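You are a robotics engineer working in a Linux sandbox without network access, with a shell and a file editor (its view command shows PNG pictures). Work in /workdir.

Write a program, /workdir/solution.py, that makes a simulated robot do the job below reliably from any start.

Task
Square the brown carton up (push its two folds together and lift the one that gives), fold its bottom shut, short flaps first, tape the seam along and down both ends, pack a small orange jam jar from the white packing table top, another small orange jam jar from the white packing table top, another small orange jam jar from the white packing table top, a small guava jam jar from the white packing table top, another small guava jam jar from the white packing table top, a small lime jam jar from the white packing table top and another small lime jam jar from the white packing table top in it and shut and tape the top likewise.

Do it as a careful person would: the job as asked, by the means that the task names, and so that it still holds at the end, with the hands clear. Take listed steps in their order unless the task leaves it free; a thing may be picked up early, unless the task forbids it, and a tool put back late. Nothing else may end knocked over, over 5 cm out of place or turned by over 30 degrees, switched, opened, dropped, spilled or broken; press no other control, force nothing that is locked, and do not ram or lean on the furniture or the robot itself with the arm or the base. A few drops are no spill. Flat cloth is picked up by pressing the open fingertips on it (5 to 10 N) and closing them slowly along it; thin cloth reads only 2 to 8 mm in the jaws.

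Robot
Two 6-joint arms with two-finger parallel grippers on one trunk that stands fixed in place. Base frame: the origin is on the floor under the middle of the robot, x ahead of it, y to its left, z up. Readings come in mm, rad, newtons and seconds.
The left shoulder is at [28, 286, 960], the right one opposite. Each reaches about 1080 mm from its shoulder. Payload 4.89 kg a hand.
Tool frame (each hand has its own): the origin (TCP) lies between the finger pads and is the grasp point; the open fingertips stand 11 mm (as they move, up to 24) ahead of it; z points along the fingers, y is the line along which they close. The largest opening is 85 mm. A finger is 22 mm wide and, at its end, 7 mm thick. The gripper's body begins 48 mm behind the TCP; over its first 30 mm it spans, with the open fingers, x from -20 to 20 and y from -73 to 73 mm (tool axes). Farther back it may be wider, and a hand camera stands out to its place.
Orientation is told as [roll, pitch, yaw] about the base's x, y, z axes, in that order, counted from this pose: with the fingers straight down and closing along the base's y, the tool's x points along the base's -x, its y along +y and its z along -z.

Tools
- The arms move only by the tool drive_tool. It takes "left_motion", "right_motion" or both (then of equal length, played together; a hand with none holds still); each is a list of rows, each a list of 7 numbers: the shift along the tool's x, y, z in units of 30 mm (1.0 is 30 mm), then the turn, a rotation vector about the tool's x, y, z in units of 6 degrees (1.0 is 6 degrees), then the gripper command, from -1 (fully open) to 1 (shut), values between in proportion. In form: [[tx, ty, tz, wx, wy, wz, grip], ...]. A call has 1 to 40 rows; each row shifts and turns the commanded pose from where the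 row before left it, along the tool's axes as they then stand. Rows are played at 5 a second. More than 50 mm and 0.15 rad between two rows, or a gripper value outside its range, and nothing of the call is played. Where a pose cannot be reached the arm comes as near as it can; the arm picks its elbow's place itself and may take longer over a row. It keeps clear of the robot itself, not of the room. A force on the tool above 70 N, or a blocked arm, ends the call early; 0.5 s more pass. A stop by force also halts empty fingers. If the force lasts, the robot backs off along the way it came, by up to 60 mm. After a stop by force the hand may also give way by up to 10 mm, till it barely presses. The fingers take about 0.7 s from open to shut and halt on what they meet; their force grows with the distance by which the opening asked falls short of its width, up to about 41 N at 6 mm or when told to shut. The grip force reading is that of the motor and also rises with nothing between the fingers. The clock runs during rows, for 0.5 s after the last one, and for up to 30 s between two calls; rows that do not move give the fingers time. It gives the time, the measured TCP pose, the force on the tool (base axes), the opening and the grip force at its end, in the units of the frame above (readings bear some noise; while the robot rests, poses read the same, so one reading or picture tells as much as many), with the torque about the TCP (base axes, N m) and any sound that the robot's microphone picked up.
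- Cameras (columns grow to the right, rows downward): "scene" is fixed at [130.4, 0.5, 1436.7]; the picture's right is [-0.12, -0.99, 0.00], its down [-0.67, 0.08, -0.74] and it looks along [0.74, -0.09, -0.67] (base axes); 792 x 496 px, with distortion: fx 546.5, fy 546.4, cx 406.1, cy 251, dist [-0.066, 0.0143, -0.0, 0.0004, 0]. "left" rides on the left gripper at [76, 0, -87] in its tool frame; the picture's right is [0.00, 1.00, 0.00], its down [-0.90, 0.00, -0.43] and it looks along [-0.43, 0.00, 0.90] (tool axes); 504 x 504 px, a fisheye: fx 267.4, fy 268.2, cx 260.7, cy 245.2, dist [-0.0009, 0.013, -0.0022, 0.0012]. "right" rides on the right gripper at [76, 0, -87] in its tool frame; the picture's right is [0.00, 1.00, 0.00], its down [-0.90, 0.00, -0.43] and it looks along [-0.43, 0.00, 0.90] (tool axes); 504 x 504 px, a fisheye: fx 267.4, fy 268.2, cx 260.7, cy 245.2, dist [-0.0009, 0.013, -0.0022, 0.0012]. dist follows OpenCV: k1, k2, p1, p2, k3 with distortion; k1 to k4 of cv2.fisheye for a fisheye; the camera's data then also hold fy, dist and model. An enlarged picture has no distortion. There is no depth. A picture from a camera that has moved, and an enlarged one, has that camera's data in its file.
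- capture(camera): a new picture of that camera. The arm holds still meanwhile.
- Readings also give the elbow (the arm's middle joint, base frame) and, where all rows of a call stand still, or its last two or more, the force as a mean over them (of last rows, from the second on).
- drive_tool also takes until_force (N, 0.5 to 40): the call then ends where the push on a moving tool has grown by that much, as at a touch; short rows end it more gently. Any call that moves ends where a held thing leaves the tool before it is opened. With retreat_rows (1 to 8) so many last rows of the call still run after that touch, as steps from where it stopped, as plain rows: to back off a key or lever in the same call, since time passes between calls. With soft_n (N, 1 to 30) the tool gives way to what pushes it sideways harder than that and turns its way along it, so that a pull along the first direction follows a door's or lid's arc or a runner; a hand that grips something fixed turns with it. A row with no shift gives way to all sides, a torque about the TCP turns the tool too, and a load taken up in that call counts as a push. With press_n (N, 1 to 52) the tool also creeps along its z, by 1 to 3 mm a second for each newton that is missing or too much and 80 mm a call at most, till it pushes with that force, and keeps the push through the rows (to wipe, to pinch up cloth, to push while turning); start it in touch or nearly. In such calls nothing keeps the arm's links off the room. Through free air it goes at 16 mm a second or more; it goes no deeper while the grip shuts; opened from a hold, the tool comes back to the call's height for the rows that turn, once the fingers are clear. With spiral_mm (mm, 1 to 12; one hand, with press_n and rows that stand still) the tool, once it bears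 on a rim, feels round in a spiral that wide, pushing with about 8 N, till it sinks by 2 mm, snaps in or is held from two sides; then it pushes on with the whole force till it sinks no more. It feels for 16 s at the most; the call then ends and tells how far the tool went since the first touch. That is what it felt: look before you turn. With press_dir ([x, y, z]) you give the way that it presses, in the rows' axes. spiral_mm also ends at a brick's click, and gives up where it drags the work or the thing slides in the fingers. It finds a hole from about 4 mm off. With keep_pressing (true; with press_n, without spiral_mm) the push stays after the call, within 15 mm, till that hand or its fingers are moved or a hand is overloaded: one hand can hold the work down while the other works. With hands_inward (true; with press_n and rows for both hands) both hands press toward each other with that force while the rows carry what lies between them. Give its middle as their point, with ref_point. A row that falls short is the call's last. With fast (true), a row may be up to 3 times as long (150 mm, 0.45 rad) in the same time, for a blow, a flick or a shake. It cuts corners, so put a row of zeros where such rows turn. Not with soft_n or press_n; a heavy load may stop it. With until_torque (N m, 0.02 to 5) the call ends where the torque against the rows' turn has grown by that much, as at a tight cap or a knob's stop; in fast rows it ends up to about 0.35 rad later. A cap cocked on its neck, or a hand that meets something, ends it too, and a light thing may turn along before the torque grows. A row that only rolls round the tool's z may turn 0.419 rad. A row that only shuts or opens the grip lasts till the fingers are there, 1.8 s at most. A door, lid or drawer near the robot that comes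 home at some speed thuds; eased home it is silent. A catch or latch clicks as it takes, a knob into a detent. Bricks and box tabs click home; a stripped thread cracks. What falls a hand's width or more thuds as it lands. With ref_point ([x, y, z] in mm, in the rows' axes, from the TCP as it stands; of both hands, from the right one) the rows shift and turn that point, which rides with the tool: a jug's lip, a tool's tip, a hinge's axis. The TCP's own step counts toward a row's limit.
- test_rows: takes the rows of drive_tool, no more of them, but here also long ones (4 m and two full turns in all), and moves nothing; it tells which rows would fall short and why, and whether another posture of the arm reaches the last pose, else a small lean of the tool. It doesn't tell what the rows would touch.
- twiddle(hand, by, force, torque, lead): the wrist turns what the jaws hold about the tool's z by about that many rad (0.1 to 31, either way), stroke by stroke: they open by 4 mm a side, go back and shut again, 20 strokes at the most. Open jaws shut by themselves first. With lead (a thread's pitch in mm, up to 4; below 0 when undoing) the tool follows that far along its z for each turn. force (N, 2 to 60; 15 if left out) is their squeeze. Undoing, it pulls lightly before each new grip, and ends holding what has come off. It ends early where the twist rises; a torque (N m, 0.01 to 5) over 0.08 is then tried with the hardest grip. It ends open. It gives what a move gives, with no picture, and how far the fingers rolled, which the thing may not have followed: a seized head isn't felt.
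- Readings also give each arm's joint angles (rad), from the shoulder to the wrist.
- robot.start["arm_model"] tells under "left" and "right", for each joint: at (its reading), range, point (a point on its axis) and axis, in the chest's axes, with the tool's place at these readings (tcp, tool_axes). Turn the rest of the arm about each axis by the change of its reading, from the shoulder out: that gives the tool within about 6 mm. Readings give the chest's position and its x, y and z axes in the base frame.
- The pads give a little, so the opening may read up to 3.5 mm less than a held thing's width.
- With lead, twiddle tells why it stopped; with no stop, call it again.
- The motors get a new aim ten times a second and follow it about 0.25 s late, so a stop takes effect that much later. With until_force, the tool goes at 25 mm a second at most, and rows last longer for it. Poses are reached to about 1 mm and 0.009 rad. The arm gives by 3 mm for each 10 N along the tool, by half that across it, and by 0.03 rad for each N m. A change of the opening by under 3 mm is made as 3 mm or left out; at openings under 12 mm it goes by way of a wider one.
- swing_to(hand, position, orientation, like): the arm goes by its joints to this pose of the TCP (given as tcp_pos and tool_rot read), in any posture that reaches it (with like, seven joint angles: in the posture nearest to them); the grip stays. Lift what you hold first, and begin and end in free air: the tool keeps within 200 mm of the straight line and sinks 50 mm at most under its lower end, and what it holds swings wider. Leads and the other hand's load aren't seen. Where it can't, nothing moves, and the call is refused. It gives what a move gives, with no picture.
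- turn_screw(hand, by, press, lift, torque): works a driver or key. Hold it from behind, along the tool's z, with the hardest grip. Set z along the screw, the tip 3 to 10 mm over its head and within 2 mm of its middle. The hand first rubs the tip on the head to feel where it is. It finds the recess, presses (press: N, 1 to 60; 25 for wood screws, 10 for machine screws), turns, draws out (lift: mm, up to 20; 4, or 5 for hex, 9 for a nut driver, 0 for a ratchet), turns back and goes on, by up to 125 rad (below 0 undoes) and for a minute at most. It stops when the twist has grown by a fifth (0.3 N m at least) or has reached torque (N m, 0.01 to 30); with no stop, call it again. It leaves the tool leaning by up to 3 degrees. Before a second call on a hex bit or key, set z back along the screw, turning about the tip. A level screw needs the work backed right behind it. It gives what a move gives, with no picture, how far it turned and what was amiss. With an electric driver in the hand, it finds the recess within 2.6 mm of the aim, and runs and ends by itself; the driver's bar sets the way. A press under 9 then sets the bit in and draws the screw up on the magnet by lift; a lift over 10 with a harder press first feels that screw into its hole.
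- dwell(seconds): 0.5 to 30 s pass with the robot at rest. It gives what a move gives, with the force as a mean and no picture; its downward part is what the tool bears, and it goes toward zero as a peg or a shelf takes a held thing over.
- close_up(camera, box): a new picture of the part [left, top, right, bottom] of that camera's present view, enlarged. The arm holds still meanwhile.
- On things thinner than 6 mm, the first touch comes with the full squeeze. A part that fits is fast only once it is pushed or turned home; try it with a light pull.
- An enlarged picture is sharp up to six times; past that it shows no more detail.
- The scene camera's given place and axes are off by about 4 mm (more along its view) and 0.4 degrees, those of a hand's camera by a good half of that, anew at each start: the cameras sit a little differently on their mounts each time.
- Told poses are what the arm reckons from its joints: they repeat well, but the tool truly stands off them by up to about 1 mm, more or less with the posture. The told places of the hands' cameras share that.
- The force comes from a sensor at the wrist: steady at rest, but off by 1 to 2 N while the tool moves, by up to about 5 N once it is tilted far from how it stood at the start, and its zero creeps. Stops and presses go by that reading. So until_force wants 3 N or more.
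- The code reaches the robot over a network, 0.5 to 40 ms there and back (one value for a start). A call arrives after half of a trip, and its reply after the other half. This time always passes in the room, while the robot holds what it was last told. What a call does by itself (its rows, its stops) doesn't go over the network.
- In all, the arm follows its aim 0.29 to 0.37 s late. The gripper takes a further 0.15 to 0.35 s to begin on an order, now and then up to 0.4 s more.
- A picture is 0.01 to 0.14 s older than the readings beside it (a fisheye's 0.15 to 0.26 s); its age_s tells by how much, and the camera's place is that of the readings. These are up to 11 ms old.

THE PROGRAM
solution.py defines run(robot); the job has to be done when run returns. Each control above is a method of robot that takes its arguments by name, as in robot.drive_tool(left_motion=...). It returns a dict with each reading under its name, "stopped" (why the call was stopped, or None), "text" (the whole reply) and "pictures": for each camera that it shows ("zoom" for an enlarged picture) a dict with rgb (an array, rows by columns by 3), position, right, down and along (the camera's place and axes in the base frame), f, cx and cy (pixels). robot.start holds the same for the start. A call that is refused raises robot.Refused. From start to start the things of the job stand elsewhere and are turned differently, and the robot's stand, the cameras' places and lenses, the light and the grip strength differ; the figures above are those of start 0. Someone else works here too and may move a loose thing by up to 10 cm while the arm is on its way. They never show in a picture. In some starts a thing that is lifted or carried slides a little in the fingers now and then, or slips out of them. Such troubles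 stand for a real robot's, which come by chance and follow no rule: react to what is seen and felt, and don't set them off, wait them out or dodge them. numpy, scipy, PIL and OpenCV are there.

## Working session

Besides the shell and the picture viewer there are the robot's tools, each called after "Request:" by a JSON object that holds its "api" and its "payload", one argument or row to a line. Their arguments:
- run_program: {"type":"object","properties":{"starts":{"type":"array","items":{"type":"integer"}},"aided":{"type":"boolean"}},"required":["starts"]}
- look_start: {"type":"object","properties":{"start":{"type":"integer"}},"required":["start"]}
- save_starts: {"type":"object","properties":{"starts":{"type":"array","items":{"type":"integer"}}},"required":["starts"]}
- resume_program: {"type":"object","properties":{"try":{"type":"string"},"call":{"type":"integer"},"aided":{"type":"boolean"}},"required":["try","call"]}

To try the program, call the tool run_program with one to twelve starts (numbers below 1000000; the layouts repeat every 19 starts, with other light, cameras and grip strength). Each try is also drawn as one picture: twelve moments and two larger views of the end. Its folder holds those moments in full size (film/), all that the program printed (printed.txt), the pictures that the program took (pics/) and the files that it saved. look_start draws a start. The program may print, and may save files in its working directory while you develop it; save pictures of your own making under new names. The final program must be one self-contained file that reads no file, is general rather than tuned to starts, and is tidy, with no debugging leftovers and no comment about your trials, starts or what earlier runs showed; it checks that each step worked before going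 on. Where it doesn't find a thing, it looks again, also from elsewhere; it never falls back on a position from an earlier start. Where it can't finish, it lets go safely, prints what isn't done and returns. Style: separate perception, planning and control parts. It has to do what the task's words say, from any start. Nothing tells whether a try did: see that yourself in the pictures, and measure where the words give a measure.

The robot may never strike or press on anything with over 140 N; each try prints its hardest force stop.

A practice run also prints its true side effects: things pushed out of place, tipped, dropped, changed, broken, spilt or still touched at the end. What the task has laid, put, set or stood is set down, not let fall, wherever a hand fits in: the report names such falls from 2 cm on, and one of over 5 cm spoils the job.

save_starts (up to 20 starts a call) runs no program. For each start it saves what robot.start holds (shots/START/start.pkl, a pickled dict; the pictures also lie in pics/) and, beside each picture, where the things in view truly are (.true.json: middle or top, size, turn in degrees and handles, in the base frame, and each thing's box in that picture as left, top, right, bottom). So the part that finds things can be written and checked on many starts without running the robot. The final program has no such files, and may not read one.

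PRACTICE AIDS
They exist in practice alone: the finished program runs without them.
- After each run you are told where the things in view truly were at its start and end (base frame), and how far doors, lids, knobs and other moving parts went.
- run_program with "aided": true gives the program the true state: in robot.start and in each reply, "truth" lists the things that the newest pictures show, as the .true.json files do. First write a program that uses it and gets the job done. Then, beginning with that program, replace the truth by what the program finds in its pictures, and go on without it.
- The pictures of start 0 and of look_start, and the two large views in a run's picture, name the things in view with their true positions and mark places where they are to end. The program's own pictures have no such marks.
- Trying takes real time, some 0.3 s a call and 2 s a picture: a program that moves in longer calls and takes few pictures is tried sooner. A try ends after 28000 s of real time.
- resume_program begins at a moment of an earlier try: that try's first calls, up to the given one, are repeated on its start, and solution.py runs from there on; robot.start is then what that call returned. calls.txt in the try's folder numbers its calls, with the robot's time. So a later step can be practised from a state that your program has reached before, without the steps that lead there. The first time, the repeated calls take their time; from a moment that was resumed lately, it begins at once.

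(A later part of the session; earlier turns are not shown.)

View /workdir/view/m0.jpg

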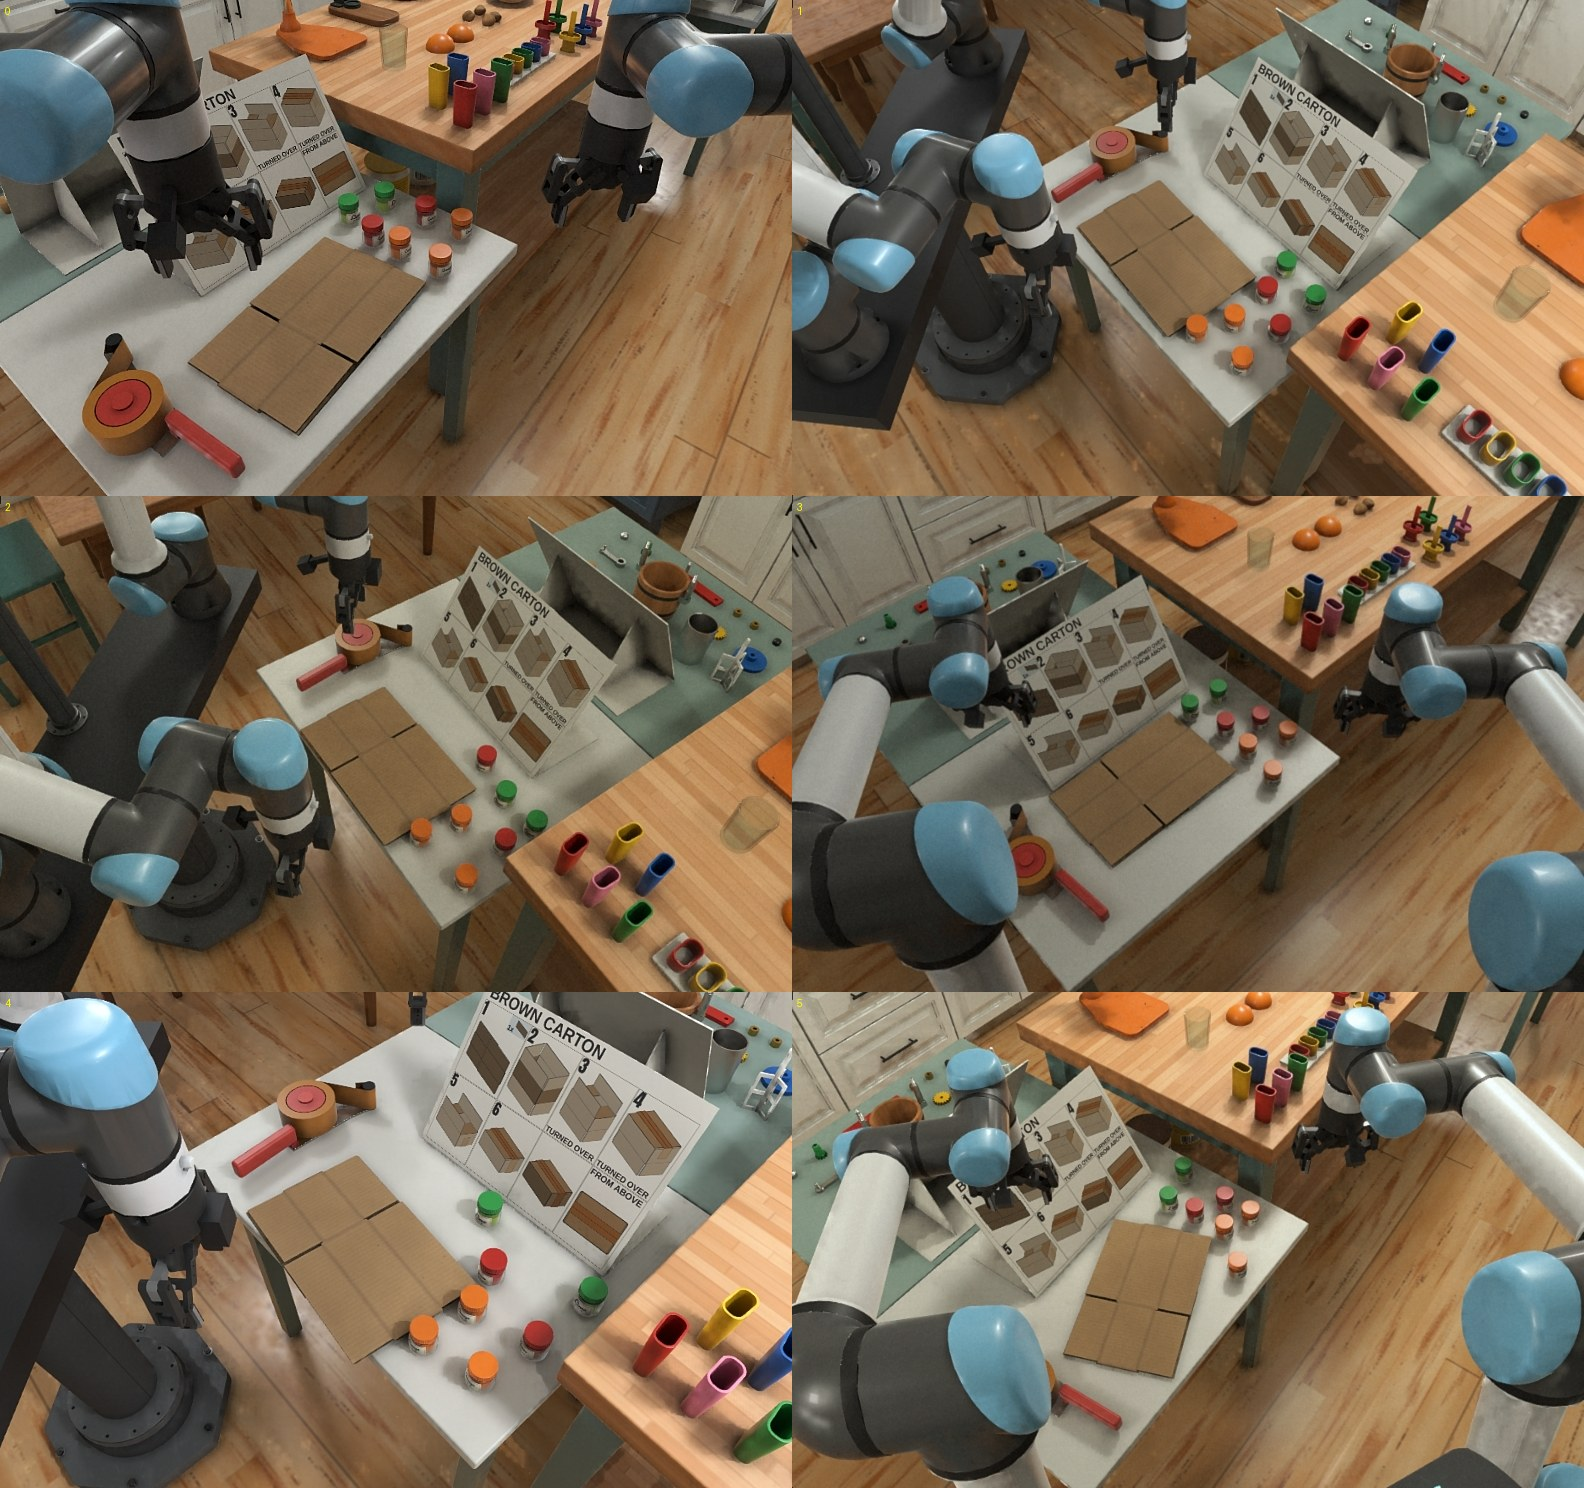

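View /workdir/view/m1.jpg

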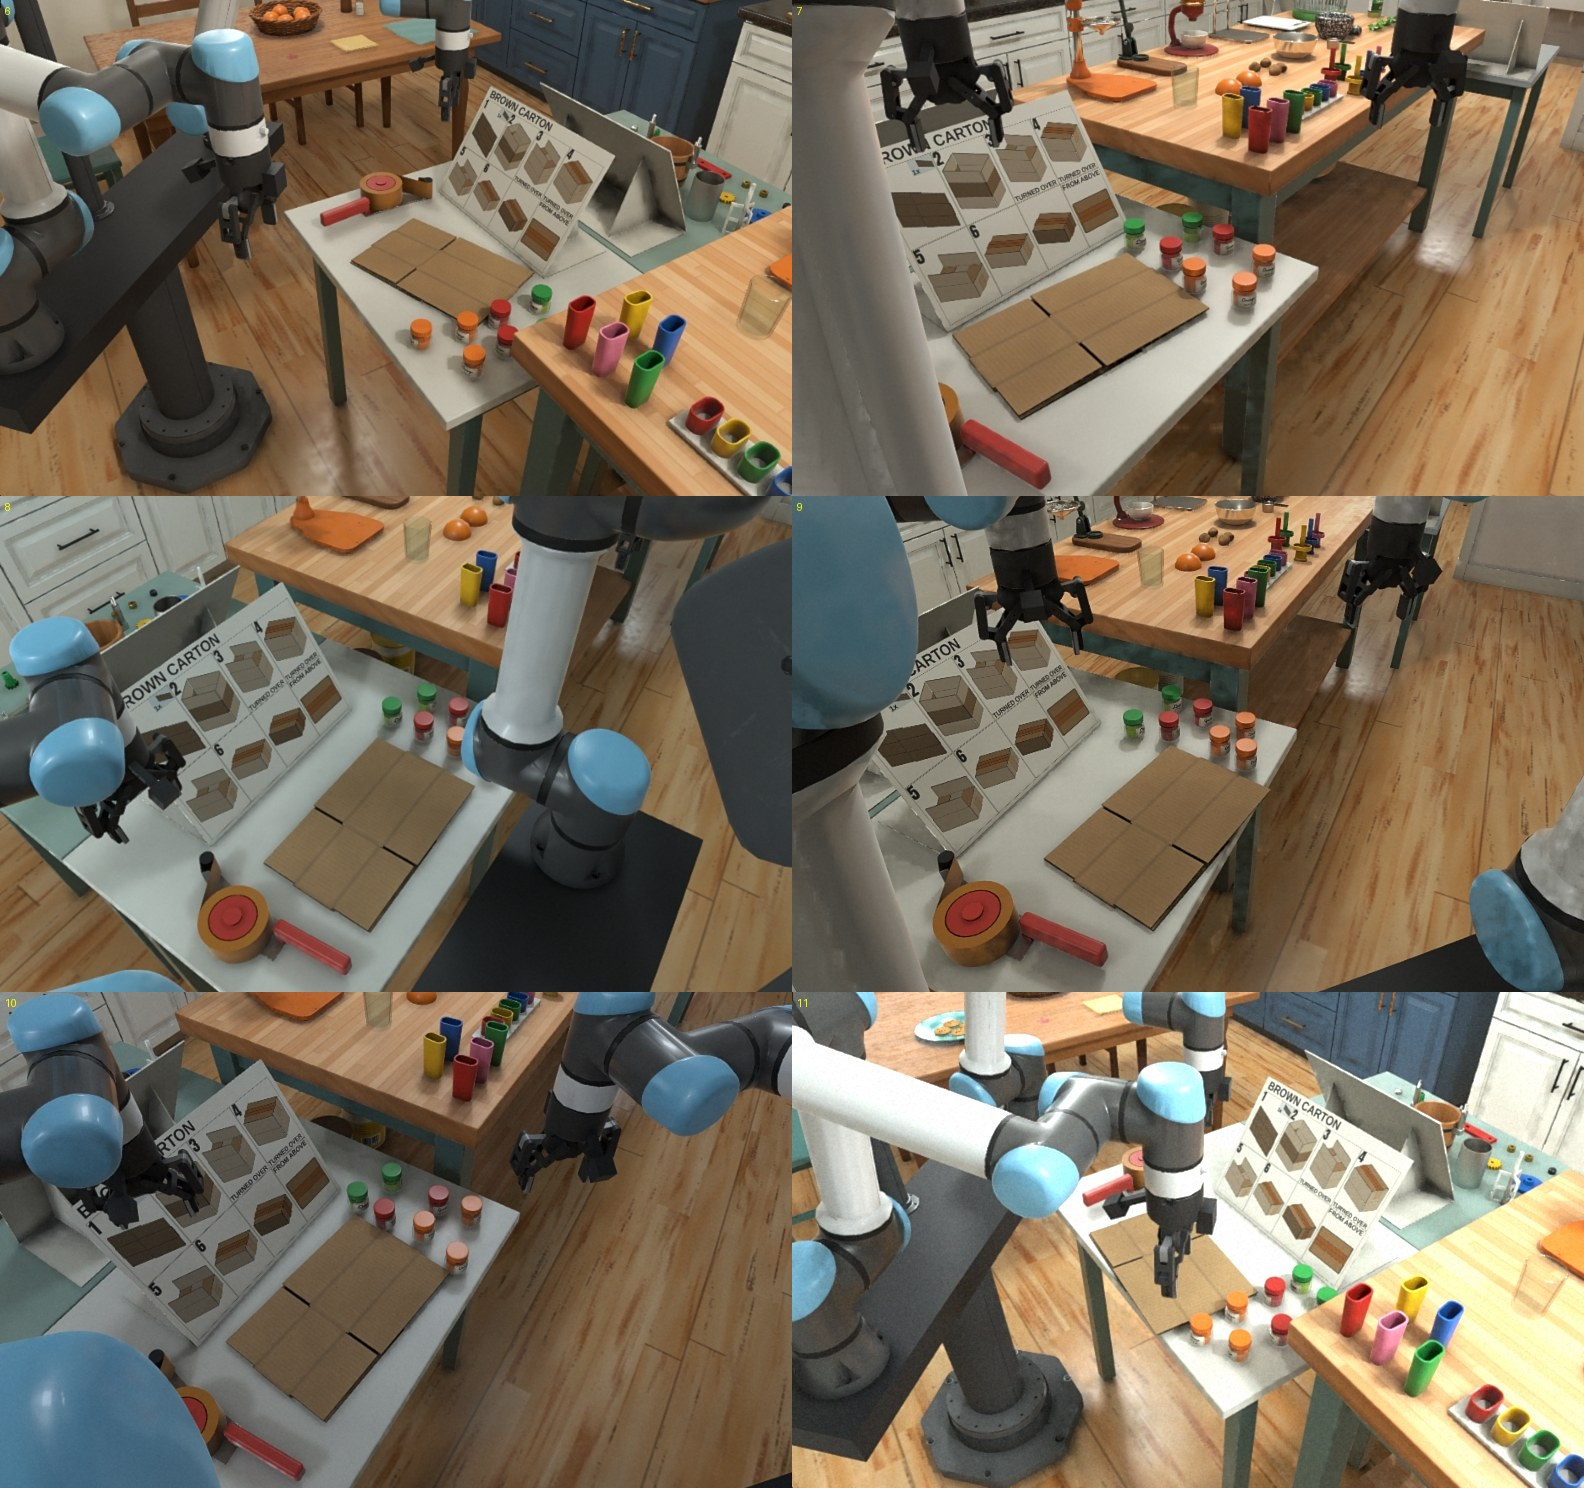

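View /workdir/view/m2.jpg

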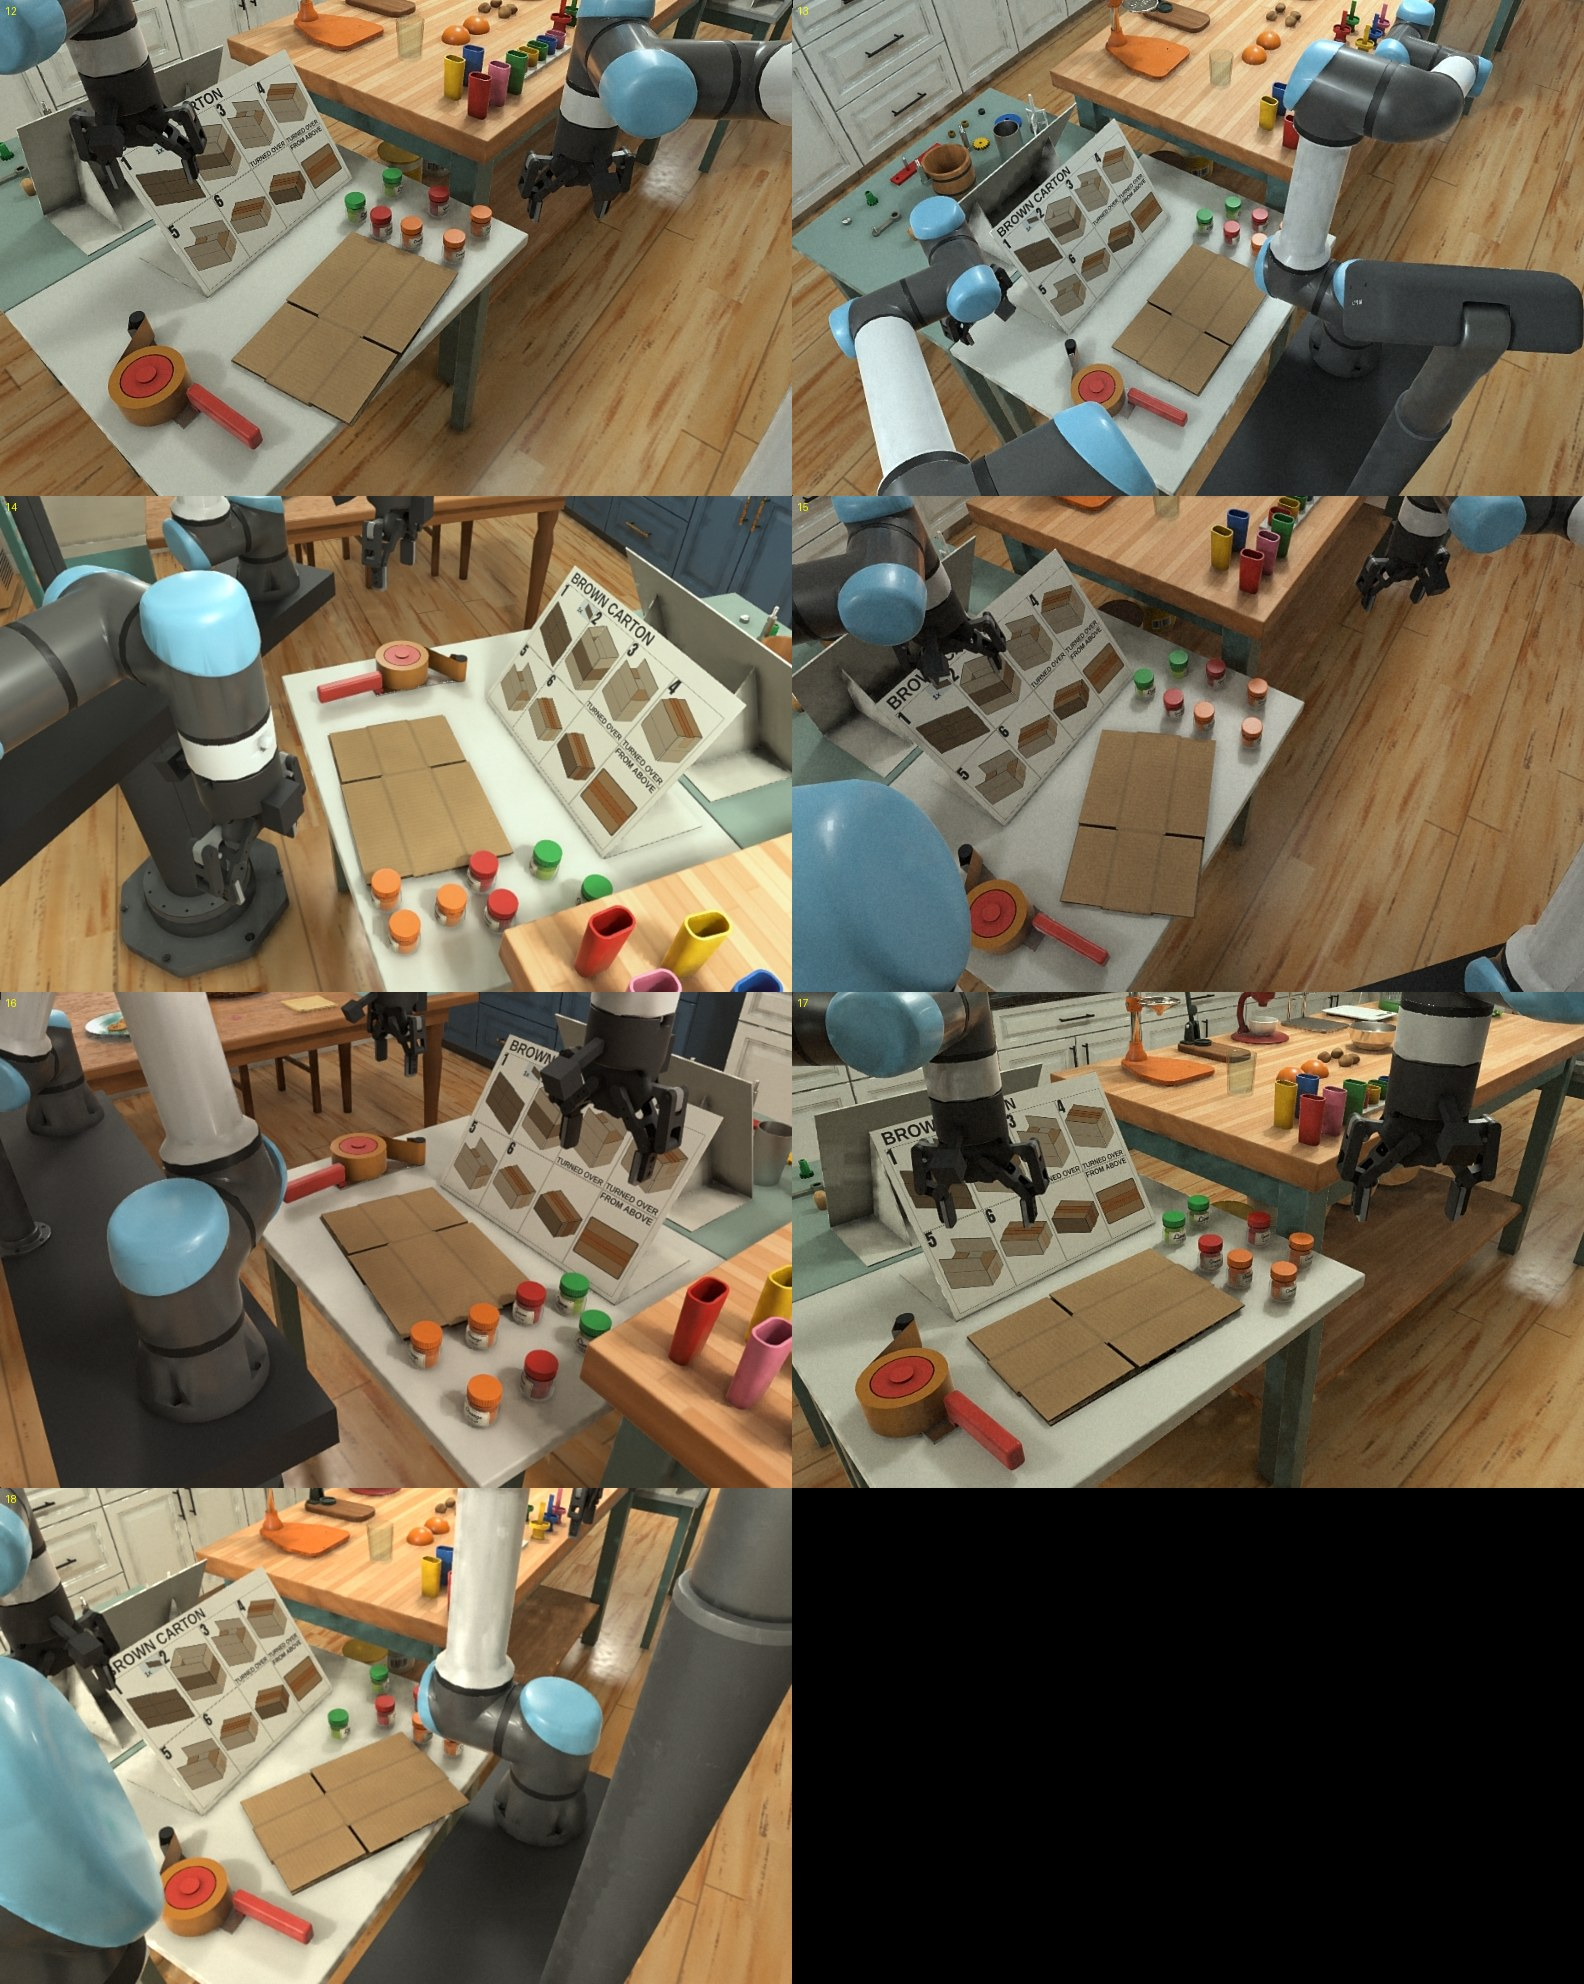

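```bash
cd /workdir; cat > solution.py <<'E'
import numpy as np, os, time
from PIL import Image
def run(robot):
    print(os.getcwd(), os.listdir('.'), [m for m in dir(robot) if not m.startswith('_')])
    for t in robot.start.get('truth',[]): print(t)
    print(robot.start.keys())
    for box in ([420,0,720,300],[230,70,390,200],[240,150,490,380],[420,0,580,130],[560,40,720,200],[420,90,560,230],[520,150,680,300]):
        r=robot.close_up(camera='scene',box=box)
        print(r['text'][:300], r['pictures']['zoom']['rgb'].shape, {k:v for k,v in r['pictures']['zoom'].items() if k!='rgb'})
    r=robot.drive_tool(left_motion=[[0,0,0,0,0,0,-1]])
    print(r.keys(), r['text'], r['pictures'].keys(), len(r['truth']))
    r=robot.dwell(seconds=0.5)
    print(r.keys(), r['text'], r['pictures'].keys(), len(r.get('truth',[])))
    r=robot.test_rows(left_motion=[[0,0,-5,0,0,0,-1],[-30,0,0,0,0,0,-1]])
    print(r)
E
```

```text
(no output)
```

Request:
{"api": "run_program", "payload": {
  "starts": [4],
  "aided": true
}}

```text
start 4: the program ran to its end; ended at 2 s after 10 calls; force stops 0; side effects: none; picture: runs/002_start4/film.png
truly, at the start (base frame, mm): brown carton middle [582.0, 84.0, 742.0], turned -52.0 degrees; small orange jam jar middle [824.0, -186.0, 766.0], turned -58.0 degrees; brown carton inside top [553.0, 61.0, 813.0], turned -52.0 degrees; small orange jam jar middle [741.0, -134.0, 766.0], turned -46.0 degrees; small orange jam jar middle [813.0, -80.0, 766.0], turned -45.0 degrees; small guava jam jar middle [902.0, -135.0, 766.0], turned -66.0 degrees; small guava jam jar middle [843.0, -13.0, 766.0], turned -56.0 degrees; small lime jam jar middle [841.0, 101.0, 766.0], turned -45.0 degrees; small lime jam jar middle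 [989.0, -58.0, 766.0], turned -52.0 degrees; carton leaflet middle [939.0, 209.0, 873.0], turned -45.0 degrees; brown carton left top flap middle [619.0, 158.0, 748.0], turned to 0.0 degrees (shut 90.0, open 0.0); red tape gun middle [488.0, 293.0, 769.0], turned 49.0 degrees; brown carton front top flap middle [644.0, 133.0, 742.0], turned to 0.0 degrees (shut 90.0, open 0.0); brown carton back bottom flap middle [606.0, -74.0, 751.0], turned to 0.0 degrees (shut 90.0, open 0.0); brown carton right bottom flap middle [631.0, -100.0, 744.0], turned to -0.0 degrees (shut 90.0, open 0.0); brown carton left wall middle [560.0, 112.0, 748.0], turned to 2.0 degrees (shut 90.0, open 0.0)
truly, at the end (base frame, mm): brown carton middle [582.0, 84.0, 742.0], turned -52.0 degrees; small orange jam jar middle [824.0, -186.0, 766.0], turned -58.0 degrees; brown carton inside top [553.0, 61.0, 813.0], turned -52.0 degrees; small orange jam jar middle [741.0, -134.0, 766.0], turned -46.0 degrees; small orange jam jar middle [813.0, -80.0, 766.0], turned -45.0 degrees; small guava jam jar middle [902.0, -135.0, 766.0], turned -66.0 degrees; small guava jam jar middle [843.0, -13.0, 766.0], turned -56.0 degrees; small lime jam jar middle [841.0, 101.0, 766.0], turned -45.0 degrees; small lime jam jar middle [989.0, -58.0, 766.0], turned -52.0 degrees; carton leaflet middle [939.0, 209.0, 873.0], turned -45.0 degrees; brown carton left top flap middle [619.0, 158.0, 748.0], turned to 0.0 degrees (shut 90.0, open 0.0); red tape gun middle [488.0, 293.0, 769.0], turned 49.0 degrees; brown carton front top flap middle [644.0, 133.0, 742.0], turned to 0.0 degrees (shut 90.0, open 0.0); brown carton back bottom flap middle [606.0, -74.0, 751.0], turned to 0.0 degrees (shut 90.0, open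 0.0); brown carton right bottom flap middle [631.0, -100.0, 744.0], turned to -0.0 degrees (shut 90.0, open 0.0); brown carton left wall middle [560.0, 112.0, 748.0], turned to 2.0 degrees (shut 90.0, open 0.0)
truly, parts that move: brown carton left top flap turns from 90 (shut) to 0 (open) degrees: 0 at the start, 0 to 0 on the way, 0 at the end; brown carton front top flap turns from 90 (shut) to 0 (open) degrees: 0 at the start, 0 to 0 on the way, 0 at the end; brown carton back bottom flap turns from 90 (shut) to 0 (open) degrees: 0 at the start, 0 to 0 on the way, 0 at the end; brown carton right bottom flap turns from 90 (shut) to 0 (open) degrees: -0 at the start, -0 to -0 on the way, -0 at the end; brown carton left wall turns from 90 (shut) to 0 (open) degrees: 2 at the start, 2 to 2 on the way, 2 at the end
0], 'yaw': -58.0, 'tilt': 0, 'foot_top_z': [740.0, 792.0]}, {'name': 'brown carton inside', 'top': [553.0, 61.0, 813.0], 'size': [198.0, 128.0], 'yaw': -52.0}, {'name': 'small orange jam jar', 'centre': [741.0, -134.0, 766.0], 'size': [43.0, 43.0, 52.0], 'yaw': -46.0, 'tilt': 0, 'foot_top_z': [740.0, 792.0]}, {'name': 'small orange jam jar', 'centre': [813.0, -80.0, 766.0], 'size': [43.0, 43.0, 52.0], 'yaw': -45.0, 'tilt': 0, 'foot_top_z': [740.0, 792.0]}, {'name': 'small guava jam jar', 'centre': [902.0, -135.0, 766.0], 'size': [43.0, 43.0, 52.0], 'yaw': -66.0, 'tilt': 0, 'foot_top_z': [740.0, 792.0]}, {'name': 'small guava jam jar', 'centre': [843.0, -13.0, 766.0], 'size': [43.0, 43.0, 52.0], 'yaw': -56.0, 'tilt': 0, 'foot_top_z': [740.0, 792.0]}, {'name': 'small lime jam jar', 'centre': [841.0, 101.0, 766.0], 'size': [43.0, 43.0, 52.0], 'yaw': -45.0, 'tilt': 0, 'foot_top_z': [740.0, 792.0]}, {'name': 'small lime jam jar', 'centre': [989.0, -58.0, 766.0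], 'size': [43.0, 43.0, 52.0], 'yaw': -52.0, 'tilt': 0, 'foot_top_z': [740.0, 792.0]}, {'name': 'carton leaflet', 'centre': [939.0, 209.0, 873.0], 'size': [420.0, 193.0, 265.0], 'yaw': -45.0, 'tilt': 0, 'foot_top_z': [740.0, 1005.0]}, {'name': 'brown carton left top flap', 'centre': [619.0, 158.0, 748.0], 'handles': [[641.0, 175.0, 748.0]], 'moves': 'turns', 'axis': [-0.62, 0.79, -0.03], 'pivot': [591.0, 136.0, 748.0], 'now': 0.0, 'shut_open': [90.0, 0.0]}, {'name': 'red tape gun', 'centre': [488.0, 293.0, 769.0], 'size': [307.0, 125.0, 58.0], 'yaw': 49.0, 'tilt': 0, 'foot_top_z': [740.0, 798.0], 'handles': [[440.0, 211.0, 769.0]]}, {'name': 'brown carton front top flap', 'centre': [644.0, 133.0, 742.0], 'handles': [[665.0, 150.0, 742.0]], 'moves': 'turns', 'axis': [0.62, -0.79, 0.0], 'pivot': [616.0, 111.0, 742.0], 'now': 0.0, 'shut_open': [90.0, 0.0]}, {'name': 'brown carton back bottom flap', 'centre': [606.0, -74.0, 751.0], 'handles': [[606.0, -118.0, 751.0]], 'moves': 'turns', 'axis': [0.62, -0.79, 0.0], 'pivot': [635.0, -52.0, 751.0], 'now': 0.0, 'shut_open': [90.0, 0.0]}, {'name': 'brown carton right bottom flap', 'centre': [631.0, -100.0, 744.0], 'handles': [[596.0, -99.0, 743.0]], 'moves': 'turns', 'axis': [-0.62, 0.79, -0.03], 'pivot': [659.0, -78.0, 744.0], 'now': -0.0, 'shut_open': [90.0, 0.0]}, {'name': 'brown carton left wall', 'centre': [560.0, 112.0, 748.0], 'moves': 'turns', 'axis': [-0.79, -0.62, 0.0], 'pivot': [604.0, 57.0, 749.0], 'now': 2.0, 'shut_open': [90.0, 0.0]}], 'pictures': {}}
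```

```bash
cd /workdir; ls -R runs | head -60; cat runs/002_start4/calls.txt | cut -c1-200; cut -c1-900 runs/002_start4/printed.txt | grep -v "^{'name" | head -70
```

```text
runs:
002_start4

runs/002_start4:
calls.txt
film
film.png
pics
printed.txt
solution.py

runs/002_start4/film:
00_0s.png
01_0s.png
02_0s.png
03_0s.png
04_0s.png
05_0s.png
06_2s.png
07_2s.png
08_2s.png
09_2s.png
10_2s.png
11_2s.png

runs/002_start4/pics:
000_left.json
000_left.png
000_right.json
000_right.png
000_scene.json
000_scene.png
001_zoom.json
001_zoom.png
002_zoom.json
002_zoom.png
003_zoom.json
003_zoom.png
004_zoom.json
004_zoom.png
005_zoom.json
005_zoom.png
006_zoom.json
006_zoom.png
007_zoom.json
007_zoom.png
1 0.1 s close_up
2 0.1 s close_up
3 0.1 s close_up
4 0.2 s close_up
5 0.2 s close_up
6 0.2 s close_up
7 0.3 s close_up
8 1.1 s drive_tool
9 2.1 s dwell
10 2.2 s test_rows
/workdir/runs/002_start4 ['.link', 'solution.py', 'printed.txt', 'pics'] ['Refused', 'start']
dict_keys(['stopped', 'text', 'time', 'left_tcp_pos', 'left_tool_rot', 'left_contact_force', 'left_ft_torque', 'left_finger_gap', 'left_finger_force', 'left_joint angles', 'left_elbow', 'right_tcp_pos', 'right_tool_rot', 'right_contact_force', 'right_ft_torque', 'right_finger_gap', 'right_finger_force', 'right_joint angles', 'right_elbow', 'chest position', 'chest axes', 'truth', 'pictures', 'arm_model'])
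1.62 times; it has an f, cx and cy of its own (498, 792, 3) {'position': array([ 742.4, -535.7, 1562.2]), 'right': array([0.9986, 0.0538, 0.    ]), 'down': array([ 0.0438, -0.8133, -0.5801]), 'along': array([-0.0312,  0.5793, -0.8145]), 'f': 991.7, 'cx': 123.8, 'cy': 417.4, 'age_s': 0.035}
3.77 times; it has an f, cx and cy of its own (498, 792, 3) {'position': array([ 742.4, -535.7, 1562.2]), 'right': array([0.9986, 0.0538, 0.    ]), 'down': array([ 0.0438, -0.8133, -0.5801]), 'along': array([-0.0312,  0.5793, -0.8145]), 'f': 2310.9, 'cx': 762.2, 'cy': 690.4, 'age_s': 0.041}
2.15 times; it has an f, cx and cy of its own (498, 792, 3) {'position': array([ 742.4, -535.7, 1562.2]), 'right': array([0.9986, 0.0538, 0.    ]), 'down': array([ 0.0438, -0.8133, -0.5801]), 'along': array([-0.0312,  0.5793, -0.8145]), 'f': 1316.9, 'cx': 485.3, 'cy': 218.6, 'age_s': 0.048}
3.73 times; it has an f, cx and cy of its own (498, 792, 3) {'position': array([ 742.4, -535.7, 1562.2]), 'right': array([0.9986, 0.0538, 0.    ]), 'down': array([ 0.0438, -0.8133, -0.5801]), 'along': array([-0.0312,  0.5793, -0.8145]), 'f': 2282.7, 'cx': 41.1, 'cy': 950.3, 'age_s': 0.045}
3.02 times; it has an f, cx and cy of its own (498, 792, 3) {'position': array([ 742.4, -535.7, 1562.2]), 'right': array([0.9986, 0.0538, 0.    ]), 'down': array([ 0.0438, -0.8133, -0.5801]), 'along': array([-0.0312,  0.5793, -0.8145]), 'f': 1850.9, 'cx': -322.9, 'cy': 652.9, 'age_s': 0.051}
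3.52 times; it has an f, cx and cy of its own (498, 792, 3) {'position': array([ 742.4, -535.7, 1562.2]), 'right': array([0.9986, 0.0538, 0.    ]), 'down': array([ 0.0438, -0.8133, -0.5801]), 'along': array([-0.0312,  0.5793, -0.8145]), 'f': 2158.2, 'cx': 98.2, 'cy': 572.1, 'age_s': 0.025}
3.27 times; it has an f, cx and cy of its own (498, 792, 3) {'position': array([ 742.4, -535.7, 1562.2]), 'right': array([0.9986, 0.0538, 0.    ]), 'down': array([ 0.0438, -0.8133, -0.5801]), 'along': array([-0.0312,  0.5793, -0.8145]), 'f': 2006.3, 'cx': -245.6, 'cy': 335.6, 'age_s': 0.031}
dict_keys(['stopped', 'text', 'time', 'left_tcp_pos', 'left_tool_rot', 'left_contact_force', 'left_mean force', 'left_ft_torque', 'left_finger_gap', 'left_finger_force', 'left_joint angles', 'left_elbow', 'right_tcp_pos', 'right_tool_rot', 'right_contact_force', 'right_mean force', 'right_ft_torque', 'right_finger_gap', 'right_finger_force', 'right_joint angles', 'right_elbow', "left joints allow a turn about the tool's z of", 'chest position', 'chest axes', 'truth', 'pictures']) time: 1.1
left_tcp_pos: [714.2, 304.5, 1019.0]
left_tool_rot: [0.0, 0.0, 0.0]
left_contact_force: [0.0, -0.2, 0.1]
left_mean force: [-0.11, -0.03, -0.01]
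left_ft_torque: [0.02, -0.01, 0.0]
left_finger_gap: 85.1
left_finger_force: 0.0
left_joint angles: [-0.028, 0.408, 0.0, 1.391, 1.799, 1.571, -0.03]
left_elbow: [229.0, 417.9, 1350.0]
right_tcp_pos: [515.1, -221.0, 1041.4]
right_tool_rot: [0.0, 0.0, 0.0]
right_contact_force: [-0.1, 0.1, 0.0]
right_mean force: [-0.02, 0.01, 0.0]
right_ft_torque: [-0.01, -0.01, 0.0]
right_finger_gap: 85.1
right_finger_force: 0.1
right_joint angles: [0.14, -0.002, 0.0, 1.834, 1.833, 1.571, 0.14]
right_elbow: [59.0, -413.1, 1385.0]
left joints allow a turn about the tool's z of: [2.967, -2.967]
chest position: [-0.2, -0.0, 960.1]
chest axes: [[1.0, 0.0, 0.0], [0.0, 1.0, 0.0], [0.0, 0.0, 1.0]] dict_keys([]) 16
dict_keys(['stopped', 'text', 'time', 'left_tcp_pos', 'left_tool_rot', 'left_contact_force', 'left_mean force', 'left_ft_torque', 'left_finger_gap', 'left_finger_force', 'left_joint angles', 'left_elbow', 'right_tcp_pos', 'right_tool_rot', 'right_contact_force', 'right_mean force', 'right_ft_torque', 'right_finger_gap', 'right_finger_force', 'right_joint angles', 'right_elbow', 'chest position', 'chest axes', 'truth', 'pictures']) time: 2.1
left_tcp_pos: [714.2, 304.5, 1019.0]
left_tool_rot: [0.0, 0.0, 0.0]
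left_contact_force: [-0.1, -0.2, 0.1]
left_mean force: [-0.08, -0.08, -0.01]
left_ft_torque: [0.03, -0.02, 0.0]
left_finger_gap: 85.1
left_finger_force: 0.0
left_joint angles: [-0.028, 0.408, 0.0, 1.391, 1.799, 1.571, -0.03]
left_elbow: [229.0, 417.9, 1350.0]
right_tcp_pos: [515.1, -221.0, 1041.4]
right_tool_rot: [0.0, 0.0, 0.0]
right_contact_force: [0.1, 0.0, 0.0]
right_mean force: [0.04, 0.02, -0.01]
right_ft_torque: [0.0, 0.02, 0.0]
right_finger_gap: 85.1
right_finger_force: 0.0
right_joint angles: [0.14, -0.002, 0.0, 1.834, 1.833, 1.571, 0.14]
right_elbow: [59.0, -413.1, 1385.0]
chest position: [-0.2, -0.0, 960.1]
chest axes: [[1.0, 0.0, 0.0], [0.0, 1.0, 0.0], [0.0, 0.0, 1.0]] dict_keys([]) 16
{'stopped': None, 'text': 'left hand would fall short: row 2 (row 2: joint 3 at its end (1 is at the shoulder); short by 769.0 mm and 0.0 rad; no clear posture reaches the last pose from here)', 'left hand would fall short': 'row 2 (row 2: joint 3 at its end (1 is at the shoulder); short by 769.0 mm and 0.0 rad; no clear posture reaches the last pose from here)', 'truth': [{'name': 'brown carton', 'centre': [582.0, 84.0, 742.0], 'size': [210.0, 86.0, 4.0], 'yaw': -52.0, 'tilt': 0, 'foot_top_z': [740.0, 743.0]}, {'name': 'small orange jam jar', 'centre': [824.0, -186.0, 766.0], 'size': [43.0, 43.0, 52.0], 'yaw': -58.0, 'tilt': 0, 'foot_top_z': [740.0, 792.0]}, {'name': 'brown carton inside', 'top': [553.0, 61.0, 813.0], 'size': [198.0, 128.0], 'yaw': -52.0}, {'name': 'small orange jam jar', 'centre': [741.0, -134.0, 766.0], 'size': [43.0, 43.0, 52.0], 'yaw': -46.0, 'tilt': 0, 'foot_top_z'
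```

```bash
cd /workdir; cat > mont.py <<'E'
import sys
from PIL import Image, ImageDraw
# usage: mont.py out cols width files...
out,cols,w=sys.argv[1],int(sys.argv[2]),int(sys.argv[3]); fs=sys.argv[4:]
ims=[Image.open(f).convert('RGB') for f in fs]
ims=[im.resize((w,int(im.height*w/im.width)),Image.LANCZOS) for im in ims]
rows=[ims[i:i+cols] for i in range(0,len(ims),cols)]
H=sum(max(i.height for i in r) for r in rows)
M=Image.new('RGB',(w*cols,H));y=0;k=0
for r in rows:
    for j,im in enumerate(r):
        ImageDraw.Draw(im).text((3,3),fs[k].split('/')[-1][:-4],fill=(255,255,0));k+=1
        M.paste(im,(j*w,y))
    y+=max(i.height for i in r)
M.save(out,quality=88)
E
python3 mont.py view/a.jpg 2 792 runs/002_start4/pics/00[1235]_zoom.png
```

```text
(no output)
```

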